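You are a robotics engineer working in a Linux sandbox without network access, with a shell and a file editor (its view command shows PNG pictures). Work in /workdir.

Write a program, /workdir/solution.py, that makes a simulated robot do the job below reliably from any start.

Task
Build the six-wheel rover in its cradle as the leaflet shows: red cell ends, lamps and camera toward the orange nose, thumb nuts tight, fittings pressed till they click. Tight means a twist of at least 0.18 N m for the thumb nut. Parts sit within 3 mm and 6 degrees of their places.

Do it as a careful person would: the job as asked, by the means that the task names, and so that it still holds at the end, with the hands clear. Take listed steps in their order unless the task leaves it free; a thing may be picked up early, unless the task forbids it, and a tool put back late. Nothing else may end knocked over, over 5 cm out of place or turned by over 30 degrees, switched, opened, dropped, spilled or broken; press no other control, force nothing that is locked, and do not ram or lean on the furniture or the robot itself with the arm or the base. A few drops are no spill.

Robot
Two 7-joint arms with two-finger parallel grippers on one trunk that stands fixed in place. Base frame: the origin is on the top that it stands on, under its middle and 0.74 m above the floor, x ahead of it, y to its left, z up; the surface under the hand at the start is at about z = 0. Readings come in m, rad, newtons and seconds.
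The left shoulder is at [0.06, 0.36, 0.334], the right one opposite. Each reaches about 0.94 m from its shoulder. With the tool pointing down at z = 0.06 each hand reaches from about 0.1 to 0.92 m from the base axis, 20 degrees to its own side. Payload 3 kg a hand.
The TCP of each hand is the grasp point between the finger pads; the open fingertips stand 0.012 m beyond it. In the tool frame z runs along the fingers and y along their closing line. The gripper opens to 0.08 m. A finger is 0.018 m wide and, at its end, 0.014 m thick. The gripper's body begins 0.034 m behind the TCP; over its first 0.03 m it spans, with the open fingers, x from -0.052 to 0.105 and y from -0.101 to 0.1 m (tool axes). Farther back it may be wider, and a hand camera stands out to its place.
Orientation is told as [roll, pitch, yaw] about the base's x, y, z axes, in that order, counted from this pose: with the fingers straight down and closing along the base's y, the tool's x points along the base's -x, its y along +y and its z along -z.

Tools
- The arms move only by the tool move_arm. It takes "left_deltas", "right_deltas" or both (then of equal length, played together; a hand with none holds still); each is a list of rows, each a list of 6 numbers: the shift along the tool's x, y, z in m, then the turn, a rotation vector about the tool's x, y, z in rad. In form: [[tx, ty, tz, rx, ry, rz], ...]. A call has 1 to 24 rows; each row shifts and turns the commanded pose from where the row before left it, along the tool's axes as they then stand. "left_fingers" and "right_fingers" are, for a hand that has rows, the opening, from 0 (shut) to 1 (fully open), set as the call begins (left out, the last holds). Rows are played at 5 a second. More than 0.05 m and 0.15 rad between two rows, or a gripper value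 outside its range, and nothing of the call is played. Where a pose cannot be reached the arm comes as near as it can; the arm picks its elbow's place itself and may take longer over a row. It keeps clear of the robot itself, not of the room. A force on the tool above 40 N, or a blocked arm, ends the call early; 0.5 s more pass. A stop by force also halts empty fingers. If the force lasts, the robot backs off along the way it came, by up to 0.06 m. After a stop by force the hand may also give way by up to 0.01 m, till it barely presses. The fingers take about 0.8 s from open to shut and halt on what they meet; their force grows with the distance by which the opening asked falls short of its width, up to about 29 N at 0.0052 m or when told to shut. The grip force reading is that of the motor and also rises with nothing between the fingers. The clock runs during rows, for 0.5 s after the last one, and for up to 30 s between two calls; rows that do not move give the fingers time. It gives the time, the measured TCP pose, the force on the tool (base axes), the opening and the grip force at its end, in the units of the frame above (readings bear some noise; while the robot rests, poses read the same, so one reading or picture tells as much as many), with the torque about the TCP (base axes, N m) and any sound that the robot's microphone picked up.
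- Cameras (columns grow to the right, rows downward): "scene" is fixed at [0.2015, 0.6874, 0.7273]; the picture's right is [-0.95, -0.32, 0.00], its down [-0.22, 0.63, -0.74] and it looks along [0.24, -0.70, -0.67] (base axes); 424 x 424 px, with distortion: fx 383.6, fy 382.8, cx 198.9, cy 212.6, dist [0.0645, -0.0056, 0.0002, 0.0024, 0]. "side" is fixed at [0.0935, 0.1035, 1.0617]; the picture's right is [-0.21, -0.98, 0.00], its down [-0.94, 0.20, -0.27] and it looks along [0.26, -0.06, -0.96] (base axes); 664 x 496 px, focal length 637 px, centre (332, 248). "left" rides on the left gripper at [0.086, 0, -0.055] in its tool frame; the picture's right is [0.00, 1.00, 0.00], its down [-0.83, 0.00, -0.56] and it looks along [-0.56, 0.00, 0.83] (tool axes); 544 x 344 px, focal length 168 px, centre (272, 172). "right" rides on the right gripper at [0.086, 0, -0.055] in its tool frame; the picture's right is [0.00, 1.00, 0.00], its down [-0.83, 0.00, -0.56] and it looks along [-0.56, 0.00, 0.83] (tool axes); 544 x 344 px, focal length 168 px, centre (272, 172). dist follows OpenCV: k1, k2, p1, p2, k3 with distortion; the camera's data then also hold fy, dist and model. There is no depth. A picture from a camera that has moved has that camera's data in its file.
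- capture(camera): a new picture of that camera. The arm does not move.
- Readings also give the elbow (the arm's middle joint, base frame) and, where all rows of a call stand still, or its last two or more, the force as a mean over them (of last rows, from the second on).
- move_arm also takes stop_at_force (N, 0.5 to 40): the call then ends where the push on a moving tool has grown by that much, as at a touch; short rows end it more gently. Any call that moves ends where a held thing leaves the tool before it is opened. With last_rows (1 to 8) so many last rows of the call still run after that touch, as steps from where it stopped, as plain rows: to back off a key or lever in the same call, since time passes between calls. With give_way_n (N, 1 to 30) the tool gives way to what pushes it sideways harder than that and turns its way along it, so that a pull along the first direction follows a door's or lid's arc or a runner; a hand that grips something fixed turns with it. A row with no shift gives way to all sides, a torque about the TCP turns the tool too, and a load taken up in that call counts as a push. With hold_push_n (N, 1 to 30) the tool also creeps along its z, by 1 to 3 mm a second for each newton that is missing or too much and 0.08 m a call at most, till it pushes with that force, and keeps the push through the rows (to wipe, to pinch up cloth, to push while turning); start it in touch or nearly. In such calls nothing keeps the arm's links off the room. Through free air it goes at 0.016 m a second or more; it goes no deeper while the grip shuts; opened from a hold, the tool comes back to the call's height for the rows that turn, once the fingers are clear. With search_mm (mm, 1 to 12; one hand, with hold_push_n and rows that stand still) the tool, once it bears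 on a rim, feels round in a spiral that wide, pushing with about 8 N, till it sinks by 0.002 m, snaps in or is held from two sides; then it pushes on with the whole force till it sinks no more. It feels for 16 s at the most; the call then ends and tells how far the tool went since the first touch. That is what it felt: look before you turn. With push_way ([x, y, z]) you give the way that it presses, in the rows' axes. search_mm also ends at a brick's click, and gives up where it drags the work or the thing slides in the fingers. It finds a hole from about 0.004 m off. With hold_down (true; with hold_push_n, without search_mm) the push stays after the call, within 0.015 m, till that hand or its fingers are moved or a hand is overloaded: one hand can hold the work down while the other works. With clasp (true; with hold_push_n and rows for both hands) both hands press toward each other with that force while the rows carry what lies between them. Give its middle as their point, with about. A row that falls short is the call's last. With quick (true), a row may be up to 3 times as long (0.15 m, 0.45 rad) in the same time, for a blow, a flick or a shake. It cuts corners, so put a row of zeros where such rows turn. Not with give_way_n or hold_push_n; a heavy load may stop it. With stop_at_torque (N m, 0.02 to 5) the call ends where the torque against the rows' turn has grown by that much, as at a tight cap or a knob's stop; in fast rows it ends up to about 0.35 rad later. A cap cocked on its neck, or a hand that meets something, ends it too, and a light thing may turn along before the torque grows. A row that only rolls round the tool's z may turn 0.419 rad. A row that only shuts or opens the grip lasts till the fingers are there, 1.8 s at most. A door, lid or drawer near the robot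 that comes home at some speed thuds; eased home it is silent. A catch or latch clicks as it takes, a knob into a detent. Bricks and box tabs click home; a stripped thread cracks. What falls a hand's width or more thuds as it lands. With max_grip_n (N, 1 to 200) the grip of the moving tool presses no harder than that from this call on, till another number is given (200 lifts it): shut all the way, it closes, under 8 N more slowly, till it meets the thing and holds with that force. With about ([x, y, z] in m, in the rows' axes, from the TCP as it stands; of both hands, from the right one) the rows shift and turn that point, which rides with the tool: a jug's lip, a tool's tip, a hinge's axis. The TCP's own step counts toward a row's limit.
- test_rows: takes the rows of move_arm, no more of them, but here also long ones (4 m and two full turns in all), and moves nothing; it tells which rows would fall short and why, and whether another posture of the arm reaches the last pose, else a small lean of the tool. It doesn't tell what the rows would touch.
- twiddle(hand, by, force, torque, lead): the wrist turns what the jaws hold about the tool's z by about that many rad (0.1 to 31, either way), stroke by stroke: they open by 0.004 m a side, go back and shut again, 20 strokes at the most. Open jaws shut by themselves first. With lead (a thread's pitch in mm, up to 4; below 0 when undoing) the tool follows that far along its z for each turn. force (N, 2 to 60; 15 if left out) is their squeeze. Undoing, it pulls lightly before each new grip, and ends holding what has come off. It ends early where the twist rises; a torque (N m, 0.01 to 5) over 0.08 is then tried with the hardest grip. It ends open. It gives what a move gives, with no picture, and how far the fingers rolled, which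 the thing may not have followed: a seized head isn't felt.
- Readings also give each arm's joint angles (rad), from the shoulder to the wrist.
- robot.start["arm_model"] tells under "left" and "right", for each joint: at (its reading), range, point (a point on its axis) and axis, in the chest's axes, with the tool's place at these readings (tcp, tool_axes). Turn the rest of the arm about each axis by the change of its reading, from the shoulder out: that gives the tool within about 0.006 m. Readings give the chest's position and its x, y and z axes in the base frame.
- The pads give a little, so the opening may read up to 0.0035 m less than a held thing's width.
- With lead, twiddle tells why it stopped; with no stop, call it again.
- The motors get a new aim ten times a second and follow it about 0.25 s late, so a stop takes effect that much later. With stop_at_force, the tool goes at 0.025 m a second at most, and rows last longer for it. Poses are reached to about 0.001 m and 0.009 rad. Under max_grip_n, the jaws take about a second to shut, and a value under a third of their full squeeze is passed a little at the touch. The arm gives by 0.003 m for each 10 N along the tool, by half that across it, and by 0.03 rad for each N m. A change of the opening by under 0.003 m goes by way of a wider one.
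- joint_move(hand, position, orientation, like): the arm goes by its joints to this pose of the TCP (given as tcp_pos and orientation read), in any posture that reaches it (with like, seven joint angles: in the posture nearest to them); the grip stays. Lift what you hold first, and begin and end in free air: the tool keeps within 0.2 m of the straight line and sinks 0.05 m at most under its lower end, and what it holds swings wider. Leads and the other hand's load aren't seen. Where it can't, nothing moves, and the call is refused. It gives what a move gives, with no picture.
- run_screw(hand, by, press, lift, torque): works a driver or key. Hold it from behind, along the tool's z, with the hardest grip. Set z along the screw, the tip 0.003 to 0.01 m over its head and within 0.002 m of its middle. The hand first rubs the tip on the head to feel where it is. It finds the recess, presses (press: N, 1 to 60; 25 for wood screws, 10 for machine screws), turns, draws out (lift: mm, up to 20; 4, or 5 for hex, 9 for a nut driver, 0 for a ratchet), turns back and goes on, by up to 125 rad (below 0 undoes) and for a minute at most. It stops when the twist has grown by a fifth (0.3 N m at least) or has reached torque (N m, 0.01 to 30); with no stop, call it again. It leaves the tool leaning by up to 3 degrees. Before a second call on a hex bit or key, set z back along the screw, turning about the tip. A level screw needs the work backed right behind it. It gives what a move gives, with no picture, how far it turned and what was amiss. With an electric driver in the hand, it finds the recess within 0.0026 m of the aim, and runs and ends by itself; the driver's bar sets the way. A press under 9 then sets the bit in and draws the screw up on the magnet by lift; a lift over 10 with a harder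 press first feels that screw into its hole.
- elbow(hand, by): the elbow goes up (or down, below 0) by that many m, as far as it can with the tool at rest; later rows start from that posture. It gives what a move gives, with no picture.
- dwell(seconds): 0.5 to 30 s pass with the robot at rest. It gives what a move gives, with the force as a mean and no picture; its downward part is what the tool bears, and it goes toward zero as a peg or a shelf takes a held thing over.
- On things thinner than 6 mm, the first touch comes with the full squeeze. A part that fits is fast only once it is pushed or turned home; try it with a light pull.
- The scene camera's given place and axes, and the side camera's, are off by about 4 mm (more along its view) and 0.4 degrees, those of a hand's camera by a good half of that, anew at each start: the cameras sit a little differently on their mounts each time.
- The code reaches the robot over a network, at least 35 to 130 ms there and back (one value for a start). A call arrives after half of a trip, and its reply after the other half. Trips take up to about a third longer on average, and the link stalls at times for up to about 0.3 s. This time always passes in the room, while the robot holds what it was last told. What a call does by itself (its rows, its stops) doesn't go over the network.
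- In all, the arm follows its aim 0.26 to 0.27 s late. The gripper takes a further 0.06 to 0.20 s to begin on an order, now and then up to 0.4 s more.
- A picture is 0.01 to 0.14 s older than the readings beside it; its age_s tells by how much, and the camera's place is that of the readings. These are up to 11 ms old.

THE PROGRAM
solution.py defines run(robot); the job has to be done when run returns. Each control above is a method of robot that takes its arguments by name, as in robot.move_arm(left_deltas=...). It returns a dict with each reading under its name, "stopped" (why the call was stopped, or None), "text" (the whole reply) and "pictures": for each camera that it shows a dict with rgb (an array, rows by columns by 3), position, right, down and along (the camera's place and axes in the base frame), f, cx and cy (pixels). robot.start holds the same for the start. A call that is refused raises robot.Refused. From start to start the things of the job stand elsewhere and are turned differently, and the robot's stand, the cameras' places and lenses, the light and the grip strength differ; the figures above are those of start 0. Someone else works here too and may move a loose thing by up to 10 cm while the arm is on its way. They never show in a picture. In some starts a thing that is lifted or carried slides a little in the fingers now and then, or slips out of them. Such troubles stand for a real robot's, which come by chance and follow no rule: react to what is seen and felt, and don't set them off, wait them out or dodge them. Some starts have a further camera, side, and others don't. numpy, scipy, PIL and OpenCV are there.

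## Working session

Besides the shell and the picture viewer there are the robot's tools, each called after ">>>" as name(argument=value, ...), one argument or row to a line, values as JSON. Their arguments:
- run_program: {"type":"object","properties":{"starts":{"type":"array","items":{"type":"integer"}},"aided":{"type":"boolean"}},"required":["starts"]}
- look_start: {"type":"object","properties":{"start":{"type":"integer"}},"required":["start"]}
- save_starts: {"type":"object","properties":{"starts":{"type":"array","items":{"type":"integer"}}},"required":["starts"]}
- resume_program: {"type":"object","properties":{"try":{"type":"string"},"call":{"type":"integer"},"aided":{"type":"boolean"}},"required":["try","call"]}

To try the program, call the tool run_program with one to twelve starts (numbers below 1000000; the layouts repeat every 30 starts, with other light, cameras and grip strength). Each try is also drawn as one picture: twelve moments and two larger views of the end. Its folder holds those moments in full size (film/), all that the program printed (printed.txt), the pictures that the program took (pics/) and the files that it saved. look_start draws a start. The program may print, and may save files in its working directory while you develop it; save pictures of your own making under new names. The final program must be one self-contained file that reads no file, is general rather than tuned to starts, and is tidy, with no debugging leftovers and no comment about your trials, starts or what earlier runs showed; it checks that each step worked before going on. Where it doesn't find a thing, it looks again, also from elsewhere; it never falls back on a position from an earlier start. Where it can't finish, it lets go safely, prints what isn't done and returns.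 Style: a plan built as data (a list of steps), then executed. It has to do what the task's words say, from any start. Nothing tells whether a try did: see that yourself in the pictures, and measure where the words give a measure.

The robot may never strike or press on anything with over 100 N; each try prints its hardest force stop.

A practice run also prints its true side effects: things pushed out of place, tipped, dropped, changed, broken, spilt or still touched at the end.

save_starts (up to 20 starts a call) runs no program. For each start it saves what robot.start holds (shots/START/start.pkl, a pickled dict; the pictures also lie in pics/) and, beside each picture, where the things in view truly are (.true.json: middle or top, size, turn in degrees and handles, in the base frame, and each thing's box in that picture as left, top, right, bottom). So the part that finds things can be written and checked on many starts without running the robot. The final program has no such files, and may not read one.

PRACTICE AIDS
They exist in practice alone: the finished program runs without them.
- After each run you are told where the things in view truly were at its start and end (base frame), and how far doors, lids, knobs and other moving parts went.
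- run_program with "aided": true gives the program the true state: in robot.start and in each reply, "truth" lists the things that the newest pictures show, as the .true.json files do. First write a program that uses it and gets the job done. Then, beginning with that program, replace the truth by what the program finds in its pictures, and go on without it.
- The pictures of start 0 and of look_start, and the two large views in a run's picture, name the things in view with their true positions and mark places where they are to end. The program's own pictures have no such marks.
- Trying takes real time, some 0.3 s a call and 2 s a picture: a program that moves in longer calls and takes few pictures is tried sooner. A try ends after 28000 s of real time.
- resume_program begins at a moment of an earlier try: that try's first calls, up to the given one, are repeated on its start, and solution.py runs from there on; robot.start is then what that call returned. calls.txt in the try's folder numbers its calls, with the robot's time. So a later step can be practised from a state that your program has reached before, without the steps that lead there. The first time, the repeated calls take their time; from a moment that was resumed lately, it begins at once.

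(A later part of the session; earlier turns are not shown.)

```bash
cd /workdir && cat dev/stub.py; cat src/s2_models.py; cat src/s11_handling.py
```

```text
import sys; sys.path.insert(0,'/workdir/dev')
from harness import make
run=make()
from s1_geometry import *  # SECTION

# ======================================================================================
# What the things look like.  The world frame is the cradle's: origin on the table under
# the middle of the chassis, x toward the nose, z up.  A part's own frame has its origin
# in the middle of its foot and, once the part is built in, its x toward the nose.
# ======================================================================================

MAT_TOP, PLATE_TOP, BLOCK_TOP, DECK_FOOT, DECK_TOP = 10.0, 36.0, 48.0, 63.0, 67.0
WALL, SHELF_FRONT, SHELF_FOOT, SHELF_TOP = 438.0, 357.0, 360.0, 490.0
BOTH = (1, -1)


def pegs(colour, spots, z):
    return [s for at in spots for s in (rod(colour, 2.45, (z, z + 7), at), rod(colour, (2.45, 1.5), (z + 7, z + 9), at))]


def holes(spots, z=0.0, radius=3.0):
    return [rod('black', radius, (z - 0.08, z + 0.08), at) for at in spots]


def chassis_solids():
    z = PLATE_TOP
    solids = [box('teal', 104.7, 49.9, (z - 5.5, z))]
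    for side, colour in ((1, 'blue'), (-1, 'yellow')):
        solids += pegs(colour, [(x + 9 * e, 36 * side) for x in (-70, 0, 70) for e in BOTH], z)
    for e, colour in ((1, 'orange'), (-1, 'teal')):
        solids += [box(colour, (104.7 * e, 139.8 * e), 24.8, (z - 5.5, BLOCK_TOP)),
                   rod('teal', 7, (z, DECK_FOOT), (96 * e, 0)),
                   rod('steel', 3, (DECK_FOOT, z + 41), (96 * e, 0)),
                   rod('steel', (3, 2), (z + 41, z + 44), (96 * e, 0), sharp=False)]
        solids += pegs(colour, [(128 * e, 14), (128 * e, -14)], BLOCK_TOP)
        solids += [box('teal', (92.2 * e, 99.8 * e), (34.2 * f, 41.8 * f), (z, DECK_FOOT)) for f in BOTH]
        for x in (18 * e, 62 * e):
            solids += [box('black', (x - 2.5, x + 2.5), 12.2, (z, z + 4), sharp=False)]
            solids += [box('black', (x - 2.5, x + 2.5), (9.5 * f, 12.2 * f), (z, z + 8.3)) for f in BOTH]
    for x, colour in ((74.3, 'red'), (-5.6, 'red'), (5.6, 'steel'), (-74.3, 'steel')):
        solids += [box(colour, (x - 0.6, x + 0.6), 6, (z, z + 15), sharp=False)]
    return solids


def cradle_solids():
    solids = [box('wood', 139.8, 47.9, (MAT_TOP, PLATE_TOP - 5.5))]
    return solids + [box('wood', (32.1 * e, 37.9 * e), (50.6 * f, 56.4 * f), (MAT_TOP, PLATE_TOP))
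                     for e in BOTH for f in BOTH]


def ground_solids():
    return [box('table', 645, (-500, WALL), (-30, 0), sharp=False),
            box('grey', 380, (-125, 195), (0, MAT_TOP), sharp=False)]


def furniture_solids():
    """The rails, battens and pins on the mat, the leaflet on its stand behind it, the bin and the cloth at its ends."""
    solids = [box('wood', (175.2 * e, 374.8 * e), (-37.8, -12.2), (MAT_TOP, 26.5)) for e in BOTH]
    solids += [box('wood', (65 * e, 75 * e), (110, 180), (MAT_TOP, 18), sharp=False) for e in BOTH]
    solids += [box('wood', (x - 4, x + 4), (y - 2, y + 2), (MAT_TOP, 15), sharp=False)
               for x in (-337, -293, -242, -198) for y in (54.5, 74)]
    solids += moved([box('paper', 210, (0, 297), (-3, 0))], pose((0, 208.8, 7.6), rot(60 * DEG * X)))
    solids += [box('stand', 205, (215, WALL), (0, 8), sharp=False), box('bin', (-642, -402), (-115, 195), (0, 91), sharp=False),
               box('cloth', (450, 630), (-35, 210), (0, 2), sharp=False)]
    return solids


def robot_solids(shoulders):
    """The feet of the arms and the pole between them, in the robot's base frame."""
    solids = [rod('robot', 50, (0, 60), sharp=False), rod('robot', 42, (60, 330), (-10, 0), sharp=False)]
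    for x, y, z in shoulders:
        solids += [box('robot', (x - 154, x + 30), (y - 95, y + 95), (0, 60), sharp=False),
                   rod('robot', 74, (0, 140), (x, y), sharp=False), rod('robot', 62, (140, z + 60), (x, y), sharp=False)]
    return solids


def wheel_solids(colour):
    return [box(colour, 16.8, 12.8, (0, 23.8)), box('white', 9, 7.1, (23.8, 23.9)),
            rod('black', 28.4, (17, 35), (0, 11.3), 1), rod('mint', 17.8, (35, 36.3), (0, 11.3), 1),
            rod('black', 4, (12.8, 17), (0, 11.3), 1, sharp=False)] + holes([(9, 0), (-9, 0)])


def cell_solids():
    return [rod('green', 9, (-32, 20), (0, 9), 0), rod('red', 8.9, (20, 32), (0, 9), 0)]


def bumper_solids():
    return [box('black', 8.8, 27.8, (0, 15.8)), box('red', 6, 25, (15.8, 16))]


def lamp_solids():
    return ([box('cream', 8.85, 27.85, (0, 17.7))] + holes([(0, 14), (0, -14)])
            + [s for y in (-17, 0, 17) for s in (rod('steel', 3.5, (8.85, 11.2), (y, 9.7), 0, sharp=False),
                                                 rod('yellow', 4.7, (11.2, 12.9), (y, 9.7), 0))])


def deck_solids():
    return ([box('cream', 112, 47, (0, 4)), box('orange', 29.6, 11.7, (4, 25.7)),
             rod('cream', 14.4, (4, 11.2), (60, -27)), rod('cream', 12.2, (11.2, 11.25), (60, -27)),
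             box('orange', (16, 27), (-35.5, -26), (4, 4.05), sharp=False)]
            + holes([(96, 0), (-96, 0)], 4, 3.4) + pegs('orange', [(14, 0), (-14, 0)], 25.7)
            + pegs('cream', [(56, 28), (68, 28), (-63.5, 27), (-64, -30)], 4))


def nut_solids():
    return [rod('orange', 12.1, (0, 13.8))] + holes([(0, 0)], 13.8) + holes([(0, 0)])


def canister_solids():
    return [rod('steel', 11.6, (0, 26)), rod('red', 12.3, (26, 32.5))]


def panel_solids():
    return [box('black', 22.7, 11.5, (0, 10.5)), box('white', 37.6, 27.7, (10.5, 17.5)), box('navy', 35, 25.2, (17.5, 17.6))]


def mast_solids():
    return ([box('cream', 11.9, 8.9, (0, 11)), box('cream', 5.7, 5.7, (11, 78)), box('cream', 10.9, 7.9, (78, 81))]
            + pegs('cream', [(6, 0), (-6, 0)], 81) + holes([(6, 0), (-6, 0)]))


def whip_solids():
    return [rod('black', 9, (0, 17.5)), rod('black', 2, (17.5, 70)), rod('red', 3.4, (70, 77), sharp=False)]


def dish_solids():
    return [rod('white', 9.8, (0, 20)), rod('white', 4.5, (20, 25), sharp=False),
            rod('white', (9, 21), (25, 33), sharp=False), rod('white', 21.2, (33, 35.3)),
            rod('white', 1.5, (35.3, 43), sharp=False), rod('white', 3, (43, 45), sharp=False)] + holes([(0, 0)])


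def camera_solids():
    return ([box('teal', 11.9, 20.9, (0, 21.6))] + holes([(6, 0), (-6, 0)])
            + [s for f in BOTH for s in (rod('cream', 7.2, (11.9, 16), (10.5 * f, 12), 0),
                                         rod('black', 4.8, (16, 16.1), (10.5 * f, 12), 0))])


def finger_solids(opening):
    """Both fingers in the tool frame."""
    h = opening / 2
    return [box('hand', half, (h * e, (h + thick) * e), zs) for e in BOTH
            for half, thick, zs in ((9, 14.5, (-5, 12)), (9.5, 21, (-16, -5)), (10.5, 26.5, (-36, -16)))]


def palm_solids():
    """The gripper's body with the camera, in the tool frame."""
    return [box('hand', 21, 101, (-50, -34)), box('hand', 32, 103, (-110, -50)), box('hand', (-52, -30), 17, (-90, -42)),
            box('hand', (68, 105), 18, (-78, -38)), box('hand', (30, 90), 15, (-110, -58))]
from s10_planning import *  # SECTION

# ======================================================================================
# Handling the parts.
# ======================================================================================

HOVER, TOUCH, PUSH = 45.0, 5.0, 20.0    # mm before a grasp; N at a touch and to push a part home
SUNK = 2.0                              # mm over its seat, at most, for a part that is in
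TIGHT, NUT_PITCH, NUT_RUN_IN = 0.25, 1.25, 8.5      # N m; mm a turn; mm over its seat once it is on the stud


class Handler:
    """Picks parts up, puts them down and builds them in."""

    def __init__(self, mover, scene):
        self.mover, self.scene = mover, scene

    def withdraw(self, hand, part):
        """Draws the open fingers off the part."""
        hand.move(self.way_off(hand, part, hand.pose), stop_at_force=GUARD)

    def lift(self, hand, by):
        if not hand.move([self.mover.above(hand, hand.pose, by)], stop_at_force=2 * GUARD):
            raise Trouble(f'the {hand.name} hand was stopped: {hand.stopped}')

    def let_go(self, hand):
        """Opens the fingers as far as there is room, and draws them back."""
        part, play = hand.load, self.scene.room().play(hand.pose, hand.width)
        hand.set_fingers(hand.width + 2 * play)
        part.place, hand.load = hand.pose @ hand.held, None
        self.withdraw(hand, part)

    def way_off(self, hand, part, tool):
        """Two poses: back along the fingers till they are clear of the part, and from there straight up."""
        backs, points = np.array([22, 33, 45, 60, 75, 90]), hand.points()
        poses = tool @ pose(-np.outer(backs, Z))
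        free = max(1, np.cumprod(self.scene.room(part).tight.clearance(poses, points) > -0.5).sum())
        clear = Relief().with_bodies([part]).grown(2, 2).clearance(poses[:free], points) > 0
        last = clear.argmax() if clear.any() else free - 1
        return [poses[last], self.mover.above(hand, poses[last], max(HOVER - backs[last], 1))]

    def take(self, part, choice):
        hand = choice.hand
        hand.set_fingers(choice.width + 2 * self.scene.room(part).play(choice.tool, choice.width))
        back, hover = self.way_off(hand, part, choice.tool)
        self.mover.travel(hand, hover, choice.joints)
        view = hand.look()
        belief = stiffness_at(inv(part.place) @ pose(part.middle), (2, 2, 0.1), (0.3, 0.3, 4))
        place, support = fit_edges(part, [view], [self.scene.cover(view, part)], belief, (5, 4, 3, 2, 1.5))
        shift, turn = part.kind.apart(part.place, place)
        if support < 0.3 or shift > 5 or turn > 0.15 or self.scene.sight(view).belies(part):
            raise Trouble(f'the {part.kind.name} is no longer where it was')
        (back, tool), part.place = place @ inv(part.place) @ [back, choice.tool], place
        opening = hand.opening
        arrived = hand.move([back, tool], stop_at_force=TOUCH) or gap(hand.pose, tool)[0] < 2
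        if arrived:
            hand.set_fingers(0)
        if not arrived or not hand.grips(choice.width):
            trouble = f'shut to {hand.opening:.0f} mm on' if arrived else 'did not get down to'
            self.mover.misses.append(tool)
            hand.set_fingers(opening)
            hand.move([back, hover], stop_at_force=GUARD)
            raise Trouble(f'the fingers {trouble} the {part.kind.name}')
        along_pads = twist(untwist(inv(hand.pose) @ tool) * (1, 0, 1, 0, 1, 0))
        hand.load, hand.held, hand.width = part, along_pads @ inv(choice.tool) @ choice.place, choice.width

    def measure_hold(self, hand, view):
        """The pose of the load in the tool's frame; if it has slid in the fingers, the hand learns of it."""
        def fitted(shift, turn, reaches):
            belief = stiffness_at(inv(hand.held), shift, turn)
            place, support = fit_edges(Body(hand.load.shape, view.tool @ hand.held), [view], [np.zeros(view.free.shape)], belief, reaches)
            return inv(view.tool) @ place, support

        if not hand.grips(hand.width):
            raise Trouble(f'the {hand.load.kind.name} is no longer held as it was')
        held, support = fitted((0.5, 0.15, 0.15), (0.4, 1, 0.4), (3, 2, 1.5, 1.5))
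        slid, slid_support = fitted((4, 0.3, 4), (1, 10, 1), (10, 8, 6, 4, 3, 2, 1.5, 1.5))
        if slid_support > support + 0.12:
            hand.held = held = slid
        return held

    def put_down(self, hand, choice):
        self.mover.travel(hand, self.mover.above(hand, choice.tool, 20), choice.joints)
        tool = choice.place @ inv(self.measure_hold(hand, hand.look()))
        hand.move([shifted(tool, 12 * Z), shifted(tool, -5 * Z)], stop_at_force=3)
        if hand.pose[2, 3] - tool[2, 3] > 6 and not hand.slipped:
            self.mover.barred.append((hand, tool))
            self.lift(hand, 25)
            raise Trouble(f'something is in the way where the {hand.load.kind.name} was to be put down')
        self.let_go(hand)

    def shove(self, part, choice):
        hand = choice.hand
        if not hand.load:
            hand.set_fingers(0)
        self.mover.travel(hand, self.mover.above(hand, choice.tool, 30), choice.joints)
        if hand.move([choice.tool, shifted(choice.tool, choice.stroke)], stop_at_force=TOUCH):
            part.place = choice.place
        else:
            self.mover.barred.append((hand, choice.tool))
        hand.move([shifted(hand.pose, -2 * unit(choice.stroke))])
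        self.lift(hand, 30)

    def offer(self, hand, step, choice):
        """Brings the load close over its seat, and returns the tool's pose for having it in."""
        turn, views = inv(self.scene.seat(step)) @ choice.place, []
        clear = 4 - min(self.scene.room().tight.clearance(choice.place[None], step.kind.cloud)[0], -10)
        self.mover.travel(hand, shifted(choice.tool, (clear + 25) * Z), choice.joints)
        for height in (clear, clear - 1, clear - 2):
            views.append(hand.look())
            hand_held = self.measure_hold(hand, views[-1])
            self.scene.measure_rover(step, views[-2:])
            tool = self.scene.seat(step) @ turn @ inv(hand_held)
            if np.any(np.array(gap(tool, choice.tool)) > (14, 0.35)):
                raise Trouble(f'the {step.kind.name} has slid in the fingers')
            aside = np.linalg.norm((hand.pose @ hand_held - self.scene.seat(step))[:2, 3])
            if len(views) > 1 and aside < 1.5:
                break
            self.mover.glide(hand, [shifted(tool, height * Z)], stop_at_force=GUARD)
        return tool

    def insert(self, hand, step, tool):
        """Lowers the load, feeling for its holes if need be.  Returns whether it went in."""
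        def is_in():
            limit = NUT_RUN_IN if step.kind.fastening == 'screw' else SUNK
            return hand.clicks > clicks or hand.pose[2, 3] - tool[2, 3] < limit

        clicks, height = hand.clicks, hand.pose[2, 3] - tool[2, 3]
        hand.move([shifted(tool, (height - 2) * Z), shifted(tool, -4 * Z)], stop_at_force=1.4 * TOUCH)
        if not is_in() and not hand.slipped:
            hand.push_down(PUSH if step.kind.fastening == 'click' else PUSH / 2, search_mm=4)
        if step.kind.fastening == 'click' and hand.clicks == clicks and is_in() and not hand.slipped:
            hand.push_down(PUSH)
        if hand.slipped:
            raise Trouble(f'the {step.kind.name} left the fingers')
        return is_in()

    def tighten(self, hand, tool):
        """Runs the nut that the hand holds down its stud.  Returns whether it got tight at its seat."""
        part, tight = hand.load, False
        for _ in range(4):
            hand.twiddle(by=31, force=30, torque=TIGHT, lead=NUT_PITCH)
            tight = 'rose to the torque' in hand.text
            if tight or 'on nothing' in hand.text:
                break
        part.place, hand.load = hand.pose @ hand.held, None
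        self.withdraw(hand, part)
        return tight

    def build_in(self, hand, step, planner):
        """Takes the load to its seat and makes it fast there."""
        for _ in range(3):
            choice = planner.fitting(hand)
            if choice is None:
                raise Trouble(f'the {step.kind.name} cannot be brought to its seat in this hold')
            if self.make_fast(hand, step, self.offer(hand, step, choice)):
                return
        raise Trouble(f'the {step.kind.name} does not go in')

    def make_fast(self, hand, step, tool, again=False):
        """Pushes or screws the load home and lets go of it, or else lifts it off.  Returns whether it went in.

        What is pushed home again may have clicked the first time."""
        part, clicks = hand.load, hand.clicks
        if not self.insert(hand, step, tool):
            self.lift(hand, 20)
            return False
        if part.kind.fastening == 'screw':
            part.fast = self.tighten(hand, tool)
        else:
            self.let_go(hand)
            part.fast = part.kind.fastening == 'set' or hand.clicks > clicks or again
        if part.fast and self.scene.height_in_seat(part, step, [hand.look()]) < SUNK:
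            part.place, part.step = self.scene.seat(step), step
        return True
```

```bash
cd /workdir && cat src/s12_job.py src/s4_arm.py
```

```text
from s11_handling import *  # SECTION

# ======================================================================================
# The job.
# ======================================================================================

ROUNDS_PER_STEP, NEIGHBOURHOOD = 20, 125.0
FIRST_IDEA = pose((300, 0, 0), rot(-90 * DEG * Z))  # of the cradle in the base frame: as near as it may stand


class Job:
    def __init__(self, robot):
        self.hands = [Hand(robot, name) for name in ('left', 'right')]
        for hand in self.hands:
            hand.base = inv(FIRST_IDEA)
        self.scene = Scene(self.hands)
        self.mover = Mover(robot, self.hands, self.scene)
        self.lookout, self.handler = Lookout(self.mover, self.scene), Handler(self.mover, self.scene)

    def planner(self, kind, step=None):
        return Planner(self.mover, self.scene, kind, step)

    def not_done(self):
        return [step for step in PLAN if all(part.step is not step for part in self.scene.parts)]

    def begin(self):
        """Draws the hands back from the wall and its shelf, and looks round."""
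        for hand in self.hands:
            x, _, z = hand.reported[:3, 3]
            back = shifted(hand.reported, min(450 - x, 0) * X)
            hand.move([hand.base @ back, hand.base @ shifted(back, max(340 - z, 0) * Z)], opening=FULL_OPENING)
        self.lookout.survey()

    def unload(self, away_from=()):
        """Puts down what the hands hold, and looks for what they have lost."""
        for hand in self.hands:
            if hand.load and not hand.slipped and hand.opening > 1:
                choice = self.planner(hand.load.kind).put_down(hand, away_from)
                if choice is None:
                    raise Trouble(f'there is nowhere to put the {hand.load.kind.name} down')
                self.handler.put_down(hand, choice)
            elif hand.load:
                part, hand.load = hand.load, None
                self.scene.lose(part)
                self.handler.lift(hand, 30)
                self.lookout.search_round(hand.pose[:3, 3])

    def fetch(self, part, planner, waiting=()):
        """Picks the part up and returns the hand that has it, or else makes room for that."""
        if not self.lookout.inspect(part):
            raise Trouble('things have been moved')
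        choice = planner.pick(part.place, self.scene.room(part))
        if choice is None:
            return self.make_room(part, planner, (*waiting, part))
        self.handler.take(part, choice)
        part.fast = False
        self.handler.lift(choice.hand, 25)
        return choice.hand

    def make_room(self, part, planner, waiting):
        """Takes away what is in the way of the part, or pushes the part into the open: where no finger gets, with the mast."""
        others = sorted((other for other in self.scene.loose() if other not in waiting and len(waiting) < 3),
                        key=lambda other: np.linalg.norm(other.middle - part.middle))
        blockers, mast = [other for other in planner.blockers(part) if other in others], [other for other in others if other.kind is MAST]
        choice = None if blockers else planner.shove(part, self.hands)
        if choice is None:
            for other in blockers or [other for other in others if np.linalg.norm(other.middle - part.middle) < NEIGHBOURHOOD]:
                return self.move_aside(other, waiting)
        if choice is None and mast:
            hand = self.fetch(mast[0], self.planner(MAST), waiting)
            if hand is None:
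                return
            choice = planner.shove(part, [hand])
        if choice is None:
            raise Trouble(f'the {part.kind.name} cannot be got at')
        self.handler.shove(part, choice)

    def move_aside(self, part, waiting=()):
        if self.fetch(part, self.planner(part.kind), waiting):
            self.unload([other.middle for other in waiting])

    def in_the_way(self, step):
        """A loose part of another kind that lies on the step's seat, or could not be picked up once that is taken."""
        built, on_seat = Body(step.kind.shape, self.scene.seat(step)), self.scene.on_seat(step)
        for part in self.scene.loose():
            if part.kind is not step.kind and np.linalg.norm((part.middle - built.place[:3, 3])[:2]) < 170:
                if part in on_seat or not self.planner(part.kind).pick(part.place, self.scene.room(part, added=[built])):
                    return part

    def secure(self, part, step, planner):
        """Finishes the step with a part that already stands in line with the seat.  Returns whether it does."""
        views = [self.lookout.close_look(part, [])]
        views.append(self.lookout.close_look(part, views))
        self.scene.measure_rover(step, views)
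        height, seat = self.scene.height_in_seat(part, step, views, (0, 4, 8)), self.scene.seat(step)
        if height < SUNK and part.fast:
            part.place, part.step = seat, step
        elif np.isfinite(height):
            part.place = shifted(seat, height * Z)
            choice = planner.pick(part.place, self.scene.room(part))
            if choice is None:
                raise Trouble(f'the {part.kind.name} cannot be got at in its seat')
            self.handler.take(part, choice)
            self.handler.make_fast(choice.hand, step, shifted(choice.hand.pose, -height * Z), again=True)
        return np.isfinite(height)

    def advance(self, step):
        """Does the step, or the next thing that it needs."""
        self.unload()
        if all(part.kind is not step.kind for part in self.scene.loose()):
            self.lookout.search_table()
        parts = [part for part in self.scene.loose() if part.kind is step.kind]
        if not parts:
            raise Trouble(f'no {step.kind.name} is to be seen')
        obstacle = self.in_the_way(step)
        if obstacle:
            return self.move_aside(obstacle)
        planner, on_seat = self.planner(step.kind, step), self.scene.on_seat(step)
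        if on_seat and self.secure(on_seat[0], step, planner):
            return
        parts = on_seat or parts
        picks = [planner.pick(part.place, self.scene.room(part)) for part in parts]
        hand = self.fetch(parts[np.argmin([pick.cost if pick else np.inf for pick in picks])], planner)
        if hand and planner.fitting(hand):
            self.handler.build_in(hand, step, planner)
        elif hand:
            choice = planner.put_down(hand)
            if choice:
                self.handler.put_down(hand, choice)

    def carry_out(self, step):
        for _ in range(ROUNDS_PER_STEP):
            try:
                self.advance(step)
            except Trouble as trouble:
                print(f'In {step}: {trouble}.')
            if step not in self.not_done():
                return print(f'Done: {step}.')
        raise Trouble(f'{step} does not succeed')

    def finish(self):
        with noting_trouble():
            self.unload()
        for hand in self.hands:
            with noting_trouble():
                self.mover.park(hand)
        for step in self.not_done():
            print(f'Not done: {step}.')


def run(robot):
    job = Job(robot)
    try:
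        job.begin()
        for step in PLAN:
            job.carry_out(step)
    except Trouble as trouble:
        print(f'Giving up: {trouble}.')
    job.finish()
from s3_vision import *  # SECTION

# ======================================================================================
# The arms.
# ======================================================================================

ROW_SHIFT, ROW_TURN, ROWS_PER_CALL = 48.0, 0.145, 24
FULL_OPENING, WRIST_BEHIND = 80.0, 207.0
CAMERA_SEAT = 85.65, 0.0, -54.5
FINGER_POINTS = Shape(finger_solids(0)[:3]).cloud(3.5)
FINGER_POINTS, FINGER_SIDES = (np.r_[FINGER_POINTS, FINGER_POINTS * [1, -1, 1]], np.repeat([Y, -Y], len(FINGER_POINTS), 0))
PALM_POINTS = Shape(palm_solids()).cloud(8)
PALM_POINTS = PALM_POINTS[(PALM_POINTS[:, 2] > -85) | (np.abs(PALM_POINTS[:, 1]) > 95)]


def finger_points(inner, outer, every=1):
    """Points on all that the fingers sweep between two openings (numbers, or one pair for each pose)."""
    inner, outer = (np.asarray(opening, float)[..., None] for opening in (inner, outer))
    points = FINGER_POINTS[::every]
    return points + np.where(np.abs(points[:, 1]) < 0.5, inner, outer)[..., None] / 2 * FINGER_SIDES[::every]


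class Trouble(Exception):
    """A step did not go as it should."""


@contextlib.contextmanager
def noting_trouble():
    """For what the job can do without."""
    try:
        yield
    except Trouble as trouble:
        print('Going on without that:', trouble)


class Arm:
    """Kinematics of one arm in the robot's base frame, for many postures at once."""

    def __init__(self, model, chest):
        self.at = np.array(model['at'])
        self.low, self.high = np.array(model['range']).T
        self.points, self.axes = apply(chest, 1000 * np.array(model['point'])), unit(model['axis']) @ chest[:3, :3].T
        self.tool = chest @ pose(1000 * np.array(model['tcp']), rot(rotvec(np.array(model['tool_axes']).T)))
        self.cross = np.array([np.cross(np.eye(3), a) for a in self.axes])

    def forward(self, joints):
        """A point on each joint's axis, the axes, and the tool's pose."""
        turn = (joints - self.at)[..., None, None]
        turns = np.eye(3) + np.sin(turn) * self.cross + (1 - np.cos(turn)) * (self.cross @ self.cross)
        r, t, points, axes = np.tile(np.eye(3), (len(joints), 1, 1)), 0, [], []
        for j in range(7):
            points.append(r @ self.points[j] + t)
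            axes.append(r @ self.axes[j])
            r = r @ turns[:, j]
            t = points[-1] - r @ self.points[j]
        return np.stack(points, 1), np.stack(axes, 1), pose(t, r) @ self.tool

    def natural(self, tools):
        """Elbow-up postures to begin the search for these poses with."""
        wrist = tools[:, :3, 3] - WRIST_BEHIND * tools[:, :3, 2] - self.points[0]
        bearing = np.arctan2(wrist[:, 1], wrist[:, 0])
        upright = rot(np.cross(tools[:, :3, 2], -Z) / np.sinc(np.arccos(-tools[:, 2, 2].clip(-0.99, 1)) / np.pi)[:, None]) @ tools[:, :3, :3]
        side, middle = self.axes[0, 2], (self.low[6] + self.high[6]) / 2
        joints = np.tile([0, -0.2, 0, 2.1, 0, 1.2, 0], (len(tools), 1))
        joints[:, 0] = side * bearing
        roll = side * (bearing - np.arctan2(-upright[:, 0, 1], upright[:, 1, 1]))
        joints[:, 6] = (roll - middle + np.pi) % (2 * np.pi) - np.pi + middle
        return joints.clip(self.low + 0.2, self.high - 0.2)

    def inverse(self, tools, joints=None, rounds=36):
        """Joint angles for the poses, and which of them are reached."""
        joints = self.natural(tools) if joints is None else np.array(np.broadcast_to(joints, (len(tools), 7)))
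        low, high = self.low + 0.05, self.high - 0.05
        for k in range(rounds):
            points, axes, now = self.forward(joints)
            miss = np.c_[(tools - now)[:, :3, 3] / 1000, 0.3 * rotvec(tools[:, :3, :3] @ now[:, :3, :3].transpose(0, 2, 1))]
            jacobian = np.concatenate([np.cross(axes, now[:, None, :3, 3] - points) / 1000, 0.3 * axes], 2).transpose(0, 2, 1)
            room = np.minimum(joints - low, high - joints)
            ease = (0.1 * np.sign(low + high - 2 * joints) * (1 - room / 0.3).clip(0, 1)
                    - joints * [0, 0, 0.15, 0, 0.045, 0, 0]) * (k < rounds - 8)
            free = jacobian * (room / 0.15).clip(0.02, 1)[:, None]
            push = np.linalg.solve(free @ jacobian.transpose(0, 2, 1) + 2e-4 * np.eye(6), miss[..., None] - jacobian @ ease[..., None])
            step = ease + (free.transpose(0, 2, 1) @ push)[..., 0]
            joints = (joints + step * np.minimum(1, 0.4 / np.abs(step).max(1).clip(1e-9))[:, None]).clip(low, high)
        return joints, np.linalg.norm(miss, axis=1) < 1e-3

    def room(self, joints):
        """How far the nearest joint is from the end of its range."""
        return np.minimum(joints - self.low, self.high - joints).min(-1)


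class Hand:
    """One gripper with its arm and camera, moved in world coordinates."""

    def __init__(self, robot, name):
        start = robot.start
        self.robot, self.name = robot, name
        chest = pose(1000 * np.array(start['chest position']), np.array(start['chest axes']).T)
        self.arm = Arm(start['arm_model'][name], chest)
        self.base = pose()          # the robot's base frame in the world, as this arm reads it
        self.mount_error = pose()   # how the camera sits, against how it is said to
        self.load = self.held = None    # the part in the fingers, and its pose in the tool frame
        self.width = 0.0                # of that part between the pads
        self.clicks, self.slipped = 0, False
        self.note(start)
        camera = camera_pose(start['pictures'][name])
        self.mount = pose(CAMERA_SEAT, (inv(self.reported) @ camera)[:3, :3])
        self.camera_bias = (camera - self.reported @ self.mount)[:3, 3]

    def note(self, reply):
        def reading(key):
            return np.array(reply[f'{self.name}_{key}'], float)

        self.reported = pose(1000 * reading('tcp_pos'), Rotation.from_euler('xyz', reading('orientation')).as_matrix() @ TOOL_DOWN)
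        self.joints, self.opening = reading('joint angles'), 1000 * reading('opening')
        self.force = self.base[:3, :3] @ reading('ft_force')
        self.torque = self.base[:3, :3] @ reading('wrist_torque')
        self.text = reply['text']
        self.stopped = reply.get('stopped') or next((line for line in self.text.splitlines() if 'out of reach' in line), None)
        self.clicks += 'snap' in self.text or 'click' in self.text
        self.slipped |= 'left the tool' in (self.stopped or '')

    @property
    def pose(self):
        return self.base @ self.reported

    def grips(self, width):
        """Whether the shut fingers have something of that width between them."""
        return not self.slipped and max(width - 5, 0.3 * width) < self.opening < width + 3

    def points(self, palm=True):
        """Points on the hand and on what it holds, in the tool frame."""
        load = [apply(self.held, self.load.shape.cloud(5))] if self.load else []
        return np.concatenate([finger_points(self.opening, self.opening)] + load + [PALM_POINTS] * palm)

    def look(self):
        return View(self, self.robot.capture(camera=self.name)['pictures'][self.name])

    def reach(self, tools, joints=None):
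        return self.arm.inverse(inv(self.base) @ tools, joints)

    def divided(self, waypoints, step):
        """The poses, a row apart, on the way from the hand through the waypoints."""
        poses = [self.pose]
        for goal in waypoints:
            shift, turn = gap(poses[-1], goal)
            n = int(np.ceil(max(shift / step, turn / ROW_TURN, 1e-6)))
            poses += list(between(poses[-1], goal, np.arange(1, n + 1) / n))
        return poses

    def move(self, waypoints=(), opening=None, still=0, step=ROW_SHIFT, **options):
        """Goes through the poses, then stands for so many rows.  Returns whether it neither was stopped nor fell short."""
        poses = self.divided(waypoints, step)
        poses = np.array(poses + poses[-1:] * still)
        rows = (untwist(inv(poses[:-1]) @ poses[1:]) / [1000, 1000, 1000, 1, 1, 1]).tolist()
        if opening is not None:
            options[f'{self.name}_fingers'] = float(np.clip(opening / FULL_OPENING, 0, 1))
        for k in range(0, len(rows), ROWS_PER_CALL):
            self.note(self.robot.move_arm(**{f'{self.name}_deltas': rows[k:k + ROWS_PER_CALL]}, **options))
            if self.stopped:
                return False
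        return True

    def set_fingers(self, opening):
        self.move(opening=opening, still=1)
        self.slipped = False

    def push_down(self, force, **options):
        return self.move(still=5, hold_push_n=force, push_way=(-self.pose[2, :3]).tolist(), **options)

    def twiddle(self, **options):
        self.note(self.robot.twiddle(hand=self.name, **options))

    def swing(self, joints):
        """Goes by the joints; for free air only.  Returns whether the robot took the order."""
        goal = self.arm.forward(joints[None])[2][0]
        try:
            self.note(self.robot.joint_move(hand=self.name, position=(goal[:3, 3] / 1000).tolist(), like=joints.tolist(),
                                            orientation=Rotation.from_matrix(goal[:3, :3] @ TOOL_DOWN).as_euler('xyz').tolist()))
        except self.robot.Refused:
            return False
        return True
```

```bash
cd /workdir && cat src/s10_planning.py
```

```text
from s9_scene import *  # SECTION

# ======================================================================================
# Choosing how to hold a part, so that it can be both picked up and built in, if need be
# after it has been put down and taken anew.  Costs are on one scale; infinite is impossible.
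# ======================================================================================

PAD_HALF_WIDTH, PAD_BACK, PAD_TIP, RECESS = 9.0, -5.0, 12.0, 2.3
STEEPEST, REGRASP_COST, NUT_PLAY = 62 * DEG, 1.2, 5.0
SLIDE_STEP, SLIDE_STEPS = 3.0, 24
TIPS, TIPPING_COST = (0, 21 * DEG, -21 * DEG), 1.5
PALM = Shape(palm_solids())
PUSHING_TURNS = np.array([pose(r=rot(axis * lean * DEG)) @ tool_pose((0, 0, 0), yaw) for lean, count in ((0, 1), (17, 6), (33, 10), (47, 12))
                          for axis in ring(np.arange(count) * 2 * np.pi / count) for yaw in range(0, 360, 18)])


@dataclass
class Grasps:
    """Tool poses in a part's frame, with the width between the pads and the costs of each."""
    tools: np.ndarray
    widths: np.ndarray
    costs: np.ndarray
    fitting_costs: np.ndarray

    def __getitem__(self, chosen):
        return Grasps(*(column[chosen] for column in vars(self).values()))

    def with_turns(self, turns):
        """Each of them after each of the turns."""
        repeated = self[np.tile(np.arange(len(self.tools)), len(turns))]
        repeated.tools = (turns[:, None] @ self.tools).reshape(-1, 4, 4)
        return repeated


def squeeze(points):
    """For a part's points in the tool frame: the middle between the shut pads' contacts, the width there and how
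    deep in the fingers they bear.  None if they would get no sure hold."""
    x, y, z = points[np.abs(points[:, 0]) < PAD_HALF_WIDTH + 2.5].T

    def under_pad(margin):
        return (np.abs(x) < PAD_HALF_WIDTH + margin) & (z > PAD_BACK - min(margin, 0)) & (z < PAD_TIP + margin)

    sure, possible = under_pad(-2.8), under_pad(1.2)
    if not sure.any() or np.ptp(y[possible]) > min(np.ptp(y[sure]) + 0.5, FULL_OPENING - 4):
        return None
    middle, width = (y[sure].max() + y[sure].min()) / 2, np.ptp(y[sure])
    if np.any((z <= PAD_BACK) & (np.abs(y - middle) > width / 2 + RECESS)):
        return None
    contacts = [np.c_[x, z][under_pad(0) & (side * (y - middle) > width / 2 - 0.3)] for side in BOTH]
    one, other = (contact.mean(0) for contact in contacts)
    if np.linalg.norm(one - other) > 4:
        return None
    return np.insert((one + other) / 2, 1, middle), width, PAD_TIP - max(contact[:, 1].min() for contact in contacts)


@functools.cache
def grasps_of(kind):
    found = []
    for pinch in kind.pinches:
        first = frame(np.cross(pinch.axis, X if abs(pinch.axis[0]) < 0.9 else Y), pinch.axis)
        for point, angle, back in itertools.product(pinch.points, range(0, 360, 10), (0, 3, 6, 9)):
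            tool = pose(point, first @ rot(Y * angle * DEG)) @ pose(-back * Z)
            hold = squeeze(apply(inv(tool), kind.shape.cloud(1.5)))
            if hold and np.hypot(hold[0][0], hold[0][2] - back) < 8:
                middle, width, depth = hold
                cost = pinch.cost + 0.35 * max(0, 1 - depth / 12) + 0.007 * abs(apply(inv(tool), kind.balance)[0])
                for way in (tool @ pose(middle * Y, rot(half * np.pi * Z)) for half in (0, 1)):
                    if PALM.depth_inside(apply(inv(way), kind.cloud)).max() < -2:
                        found.append((way, width, cost, pinch.fitting_cost))
    return Grasps(*map(np.array, zip(*found)))


def slope_cost(tools):
    slope = np.arccos(np.clip(-tools[..., 2, 2], -1, 1))
    return np.where(slope < STEEPEST, 0.9 * slope ** 2, np.inf)


def settings(kind, tools, up, tip):
    """For each grasp, the part's pose on the table if it is tipped out of this rest about the pads' line, and
    what that costs: it has to fall back to the rest when it is let go."""
    turns = [up_to_z(up) @ rot(share * tip * tools[:, :3, 1]) for share in (1, 1.4)]
    depth, deeper = (((kind.balance - kind.feet) @ turn[:, 2].T).max(0) for turn in turns)
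    falls_back = (deeper > depth) & (np.abs(tools[:, :3, 1] @ up) < 0.1)
    return pose(np.outer(depth - turns[0][:, 2] @ kind.balance, Z), turns[0]), np.where(falls_back, TIPPING_COST, np.inf) if tip else 0 * depth


@functools.cache
def table_costs(kind, tip):
    """For each of a kind's ways to rest, the cost of each grasp on a clear table."""
    grasps, out = grasps_of(kind), []
    turned = grasps.with_turns(kind.turns)
    for up in kind.rests:
        places, costs = settings(kind, turned.tools, up, tip)
        tools = places @ turned.tools
        upward = tools[:, 2, :3]
        lowest = np.minimum((upward @ np.array([(x, 0, PAD_TIP) for x in (-9, 9)]).T).min(1) - np.abs(upward[:, 1]) * (turned.widths / 2 + 20),
                            (upward @ PALM.corners.reshape(-1, 3).T).min(1) - 3)
        out.append(np.where(tools[:, 2, 3] + lowest > 1.5, costs + slope_cost(tools), np.inf).reshape(len(kind.turns), -1).min(0))
    return np.array(out) + grasps.costs


def slide(part, way, aside):
    """Where a fingertip touches a part when it comes this way, off its middle by a share of its half breadth,
    and the places that the part then passes through."""
    place, across, places = part.place, np.cross(Z, way), []
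    points = apply(place, part.kind.cloud) - apply(place, part.kind.balance)
    lane = apply(place, part.kind.balance) @ across + aside * np.abs(points @ across).max()
    inertia, front, touch = 0.6 * (points[:, :2] ** 2).sum(1).mean(), None, None
    for _ in range(SLIDE_STEPS):
        points, centre = apply(place, part.kind.cloud), apply(place, part.kind.balance)
        points = points[np.abs(points @ across - lane) < PAD_HALF_WIDTH]
        if front is None:
            front = (points @ way).min()
            touch = front * way + lane * across + min(centre[2], points[:, 2].min() + 10) * Z
        front += SLIDE_STEP
        depths = (front - points @ way).clip(0)
        if not depths.any():
            break
        arm = np.cross(Z, np.average(points, 0, depths) - centre)
        shift = np.linalg.solve(np.eye(3) + np.outer(arm, arm) / inertia, depths.max() * way)
        place = pose(shift) @ turns_about(centre, rot(Z * (arm @ shift) / inertia)) @ place
        places.append(place)
    return touch, np.array(places)


@dataclass
class Choice:
    """A pose of a hand about a part."""
    cost: float
    hand: Hand
    tool: np.ndarray
    joints: np.ndarray
    width: float
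    place: np.ndarray           # of the part
    stroke: np.ndarray = None   # of a push


class Planner:
    """Plans the handling of parts of one kind for a step, or with no step just to get them out of the way."""

    def __init__(self, mover, scene, kind, step=None):
        self.mover, self.scene, self.kind, self.step = mover, scene, kind, step
        self.grasps, self.random = grasps_of(kind), np.random.default_rng(0)
        taking, putting = table_costs(kind, 0), np.min([table_costs(kind, tip) for tip in TIPS], 0)
        anywhere = self.grasps.fitting_costs + 1.5 * slope_cost(self.grasps.tools)
        at_seat = dict.fromkeys(mover.hands, anywhere) if step is None else self.seat_costs()
        via_table = np.inf
        for _ in range(4):
            self.rest_costs = (taking + np.minimum(np.min(list(at_seat.values()), 0), via_table)).min(1)
            via_table = REGRASP_COST + (putting + self.rest_costs[:, None]).min(0)
        self.onward = {hand: np.minimum(costs, via_table) for hand, costs in at_seat.items()}

    def arm_costs(self, hand, room, tools):
        """The posture costs of many poses; those that are nearly alike share one."""
        spare = self.mover.spare_room(hand, inv(hand.base) @ tools).clip(-1, 30)
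        keys = np.c_[tools[:, :3, 1:3].reshape(-1, 6) * 5, tools[:, :3, 3] / 60, np.floor(spare / 8)].round()
        _, first, which = np.unique(keys, axis=0, return_index=True, return_inverse=True)
        return self.mover.posture_cost(hand, room, tools[first])[0][which.ravel()]

    def fitting_costs(self, room, tools, widths):
        """The hand's costs at the seat.  About a nut it has to stand straight and be free to turn."""
        cost = 1.5 * slope_cost(tools)
        if self.kind.fastening != 'screw':
            upright = np.isfinite(cost)
            cost[upright] += room.hand_cost(tools[upright], widths[upright])
            return cost
        cost[-tools[:, 2, 2] < np.cos(4 * DEG)] = np.inf
        for k in np.nonzero(np.isfinite(cost))[0]:
            strokes = tools[k] @ pose(0.7 * -Z, rot(np.outer(np.arange(12), Z) * np.pi / 6))
            cost[k] += room.hand_cost(strokes, np.full(12, widths[k] + 2 * NUT_PLAY)).max()
        return cost

    def seat_costs(self):
        room, turns = self.scene.room(*self.scene.on_seat(self.step)), self.kind.turns
        grasps = self.grasps.with_turns(turns)
        tools, cost = self.scene.seat(self.step) @ grasps.tools, grasps.fitting_costs.copy()
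        fit = np.isfinite(cost)
        cost[fit] += self.fitting_costs(room, tools[fit], grasps.widths[fit])
        fit, by_hand = np.isfinite(cost), {hand: cost.copy() for hand in self.mover.hands}
        for hand, total in by_hand.items():
            total[fit] += self.arm_costs(hand, room, tools[fit])
        return {hand: total.reshape(len(turns), -1).min(0) for hand, total in by_hand.items()}

    def cheapest(self, room, tools, widths, places, bounds, hand_cost=None, stroke=None):
        """The best choice among the poses; bounds holds, for each hand, what each costs before hand and arm are tried.

        With a stroke, the arm has to follow that too."""
        least, best = np.min(list(bounds.values()), 0), None
        order = np.argsort(least)[:np.isfinite(least).sum()]
        for batch in np.array_split(order, len(order) // 250 + 1):
            if not len(batch) or (best and least[batch[0]] > best.cost - 0.1):
                break
            cramped = (hand_cost or room.hand_cost)(tools[batch], widths[batch])
            for hand, bound in bounds.items():
                total = bound[batch] + cramped
                free = np.nonzero(total < (best.cost if best else np.inf))[0]
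                if stroke is not None:
                    total[free] += 0.5 * self.arm_costs(hand, room, shifted(tools[batch[free]], stroke))
                few = free[np.argsort(total[free] + self.arm_costs(hand, room, tools[batch[free]]))[:6]]
                cost, joints = self.mover.posture_cost(hand, room, tools[batch[few]])
                for c, k, q in zip(cost + total[few], batch[few], joints):
                    if c < (best.cost if best else np.inf):
                        best = Choice(c, hand, tools[k], q, widths[k], places[k], stroke)
        return best

    def pick(self, place, room):
        """The best way to pick up a part that lies there, or None."""
        turns = self.kind.turns
        grasps = self.grasps.with_turns(turns)
        tools, places = place @ grasps.tools, np.repeat(place @ turns, len(self.grasps.tools), 0)
        costs = slope_cost(tools) + grasps.costs
        for miss in self.mover.misses:
            apart, across = tools[:, :3, 3] - miss[:3, 3], np.cross(tools[:, :3, 1], miss[:3, 1])
            costs += 0.5 * np.exp(-((apart / 25) ** 2 + (across / 0.35) ** 2).sum(1))
        bounds = {hand: costs + np.tile(onward, len(turns)) + 0.03 * (hand in self.mover.parked) for hand, onward in self.onward.items()}
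        return self.cheapest(room, tools, grasps.widths, places, bounds)

    def fitting(self, hand):
        """The best way to bring what the hand holds to the seat, or None."""
        room, places = self.scene.room(), self.scene.seat(self.step) @ self.kind.turns
        tools = places @ inv(hand.held)
        held_as = self.grasps.tools[:, :3] - inv(hand.held)[:3]
        nearest = np.argmin(np.linalg.norm(held_as[..., 3], axis=1) / 8 + np.linalg.norm(held_as[..., :3], axis=(1, 2)))
        bounds = {hand: self.grasps.fitting_costs[nearest] + 0.03 * gap(hand.pose, tools)[1]}
        return self.cheapest(room, tools, np.full(len(tools), hand.width), places, bounds, functools.partial(self.fitting_costs, room))

    def clear_spots(self, near, away_from):
        """Level places on the table and the mat with the most room round them, and a cost for each."""
        heights = self.scene.room().tight.heights[::3, ::3]
        level = ndimage.maximum_filter(heights, 3) - ndimage.minimum_filter(heights, 3) < 1
        flat, free = (3 * ndimage.distance_transform_edt(mask) for mask in (level & (heights < 13), heights < 20))
        xs, ys = (np.arange(n) * 3 + corner for n, corner in zip(heights.shape, Relief.CORNER))
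        points = np.stack(np.broadcast_arrays(xs[:, None], ys, heights - 0.8), -1)
        cost = (1 - (free - self.kind.radius) / 70).clip(0) + np.linalg.norm(points[..., :2] - near[:2], axis=-1) / 1500
        cost[(flat < min(0.85 * self.kind.radius, 60)) | (np.abs(points[..., 0]) > 400) | (np.abs(points[..., 1] - 10) > 230)] = np.inf
        for point in away_from:
            cost[np.linalg.norm(points[..., :2] - point[:2], axis=-1) < 130 + self.kind.radius] = np.inf
        cost[(np.abs(points[..., 0]) < 190) & (np.abs(points[..., 1]) < 125 + self.kind.radius)] += 3
        spots = []
        while len(spots) < 10 and np.isfinite(cost.min()):
            best = np.unravel_index(cost.argmin(), cost.shape)
            spots.append((points[best], 0.4 * cost[best]))
            cost[np.linalg.norm(points[..., :2] - points[best][:2], axis=-1) < 55] = np.inf
        return spots

    def put_down(self, hand, away_from=()):
        """The best way to put down what the hand holds, so that it can be taken anew, or None."""
        kind, room, best = self.kind, self.scene.room(), None
        yaws = pose(r=rot(np.outer(np.arange(12) * np.pi / 6, Z)))[:, None]
        options = [[settings(kind, kind.turns @ inv(hand.held), up, tip) for up in kind.rests] for tip in TIPS]
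        ways = np.array([[yaws @ places @ kind.turns for places, _ in row] for row in options])
        ways[..., :2, 3] -= (ways[..., :3, :3] @ kind.middle + ways[..., :3, 3])[..., :2]
        efforts = slope_cost(ways @ inv(hand.held)) + np.array([[cost for _, cost in row] for row in options])[:, :, None]
        costs = efforts + self.rest_costs.clip(0, 12)[:, None, None]
        possible = np.isfinite(costs)
        ways, settled, efforts, costs = ways[possible], np.broadcast_to(ways[0], ways.shape)[possible], efforts[possible], costs[possible]
        for k, (spot, cramped) in enumerate(self.clear_spots(hand.pose[:3, 3], away_from) * 2 if possible.any() else ()):
            places, whims = shifted(ways, spot), self.random.random(possible.shape[1:3] + (1,))
            bounds = costs + 0.04 * k * np.broadcast_to(whims, possible.shape)[possible]
            bounds[room.easy.clearance(places, kind.feet) < -3.5] = np.inf
            choice = self.cheapest(room, places @ inv(hand.held), np.full(len(ways), hand.width), places, {hand: bounds})
            if choice:
                way = gap(choice.place, places)[1].argmin()
                again = self.pick(shifted(settled[way], spot), room)
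                choice.cost += efforts[way] - bounds[way] + cramped + (again.cost if again else 20)
                best = min(choice, best or choice, key=lambda c: c.cost)
            if best and best.cost < costs.min() + 0.3 + 0.05 * k:
                break
        return best

    def blockers(self, part):
        """The loose parts that stand in the way of the best hold that the part would offer without them."""
        others = [other for other in self.scene.loose() if other is not part]
        choice = self.pick(part.place, self.scene.room(part, *others))
        if choice is None:
            return []
        points = np.r_[finger_points(choice.width, choice.width + 5), PALM_POINTS]
        way = choice.tool @ pose(-np.outer((0, 22, 45), Z))
        return [other for other in others if np.linalg.norm(other.middle - part.middle) < 150 + other.kind.radius
                and Relief().with_bodies([other]).grown(2, 1).clearance(way, points).min() < 0]

    def shove(self, part, hands):
        """The best way to push a part to where it can be picked up, or toward that; or None.

        One of the hands does so with its shut fingers, or the only one with what it holds."""
        room, ground, options = self.scene.room(part), self.scene.ground(part), []
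        for way, aside in itertools.product(ring(np.arange(16) * np.pi / 8), (0, 0.55, -0.55)):
            touch, turning = slide(part, way, aside)
            guided = pose(np.outer(np.arange(1, SLIDE_STEPS + 1), SLIDE_STEP * way)) @ part.place
            free, free_if_guided = (np.cumprod(ground.clearance(t, self.kind.feet) > -1.5).sum() for t in (turning, guided))
            places, free = (guided, free_if_guided) if free < min(5, len(turning), free_if_guided) else (turning, free)
            for steps in sorted({min(free, share * len(places) // 3) for share in (1, 2, 3)}) if free > 4 else ():
                choice = self.pusher(hands, room, part, touch, way * steps * SLIDE_STEP)
                if choice is None:
                    break
                choice.place = ground.lowered(places[steps - 1][None], self.kind.feet)[0]
                choice.cost += 0.6 * gap(part.place, choice.place)[1] + 0.1 * abs((choice.place - part.place)[2, 3])
                options.append(choice)
        options = sorted(options, key=lambda option: option.cost)[:40]
        for option in options:
            again, inward = self.pick(option.place, room), np.linalg.norm(part.middle) - np.linalg.norm(apply(option.place, self.kind.middle))
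            option.cost += again.cost if again else 20 - inward / 20 if inward > 10 else np.inf
        return min((option for option in options if np.isfinite(option.cost)), key=lambda option: option.cost, default=None)

    def pusher(self, hands, room, part, touch, stroke):
        """The best pose of a hand just behind a point of the part, for pushing it by the stroke; or None."""
        def along_stroke(relief, tools, points):
            return np.min([relief.clearance(shifted(tools, share * stroke), points) for share in np.linspace(0, 1, 8)], 0)

        def cramped(tools, _):
            free = np.arange(len(tools))
            for relief, chosen in ((room.easy, PALM_POINTS[::13]), (room.easy, PALM_POINTS), (room.tight, points)):
                free = free[along_stroke(relief, tools[free], chosen) > 0]
            return np.where(np.isin(np.arange(len(tools)), free), 0, np.inf)

        way, top = unit(stroke), apply(part.place, self.kind.cloud)[:, 2].max()
        points = hands[0].points(palm=False) if hands[0].load else finger_points(0, 0)
        turns = pose(r=rot(Z * np.arctan2(way[1], way[0]))) @ PUSHING_TURNS
        turned = apply(turns, points)
        lowest = turned[..., 2].min(1)
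        front = np.where(turned[..., 2] - lowest[:, None] < top - touch[2] + 2, turned @ way, -np.inf).max(1)
        tips = turned[..., :2].mean(1, where=turned[..., 2:] < lowest[:, None, None] + 4)
        tools = pose(touch - np.c_[tips, lowest + 3] - (front - tips @ way[:2] + 3)[:, None] * way) @ turns
        raised = (1.2 - along_stroke(room.tight, tools, points[points[:, 2] > points[:, 2].max() - 17])).clip(0)
        costs = np.where(touch[2] - 3 + raised < min(top - 4, touch[2] + 5), slope_cost(tools) + 0.05 * raised, np.inf)
        tools = shifted(tools, np.outer(raised, Z))
        return self.cheapest(room, tools, np.zeros(len(tools)), tools, dict.fromkeys(hands, costs), cramped, stroke)
```

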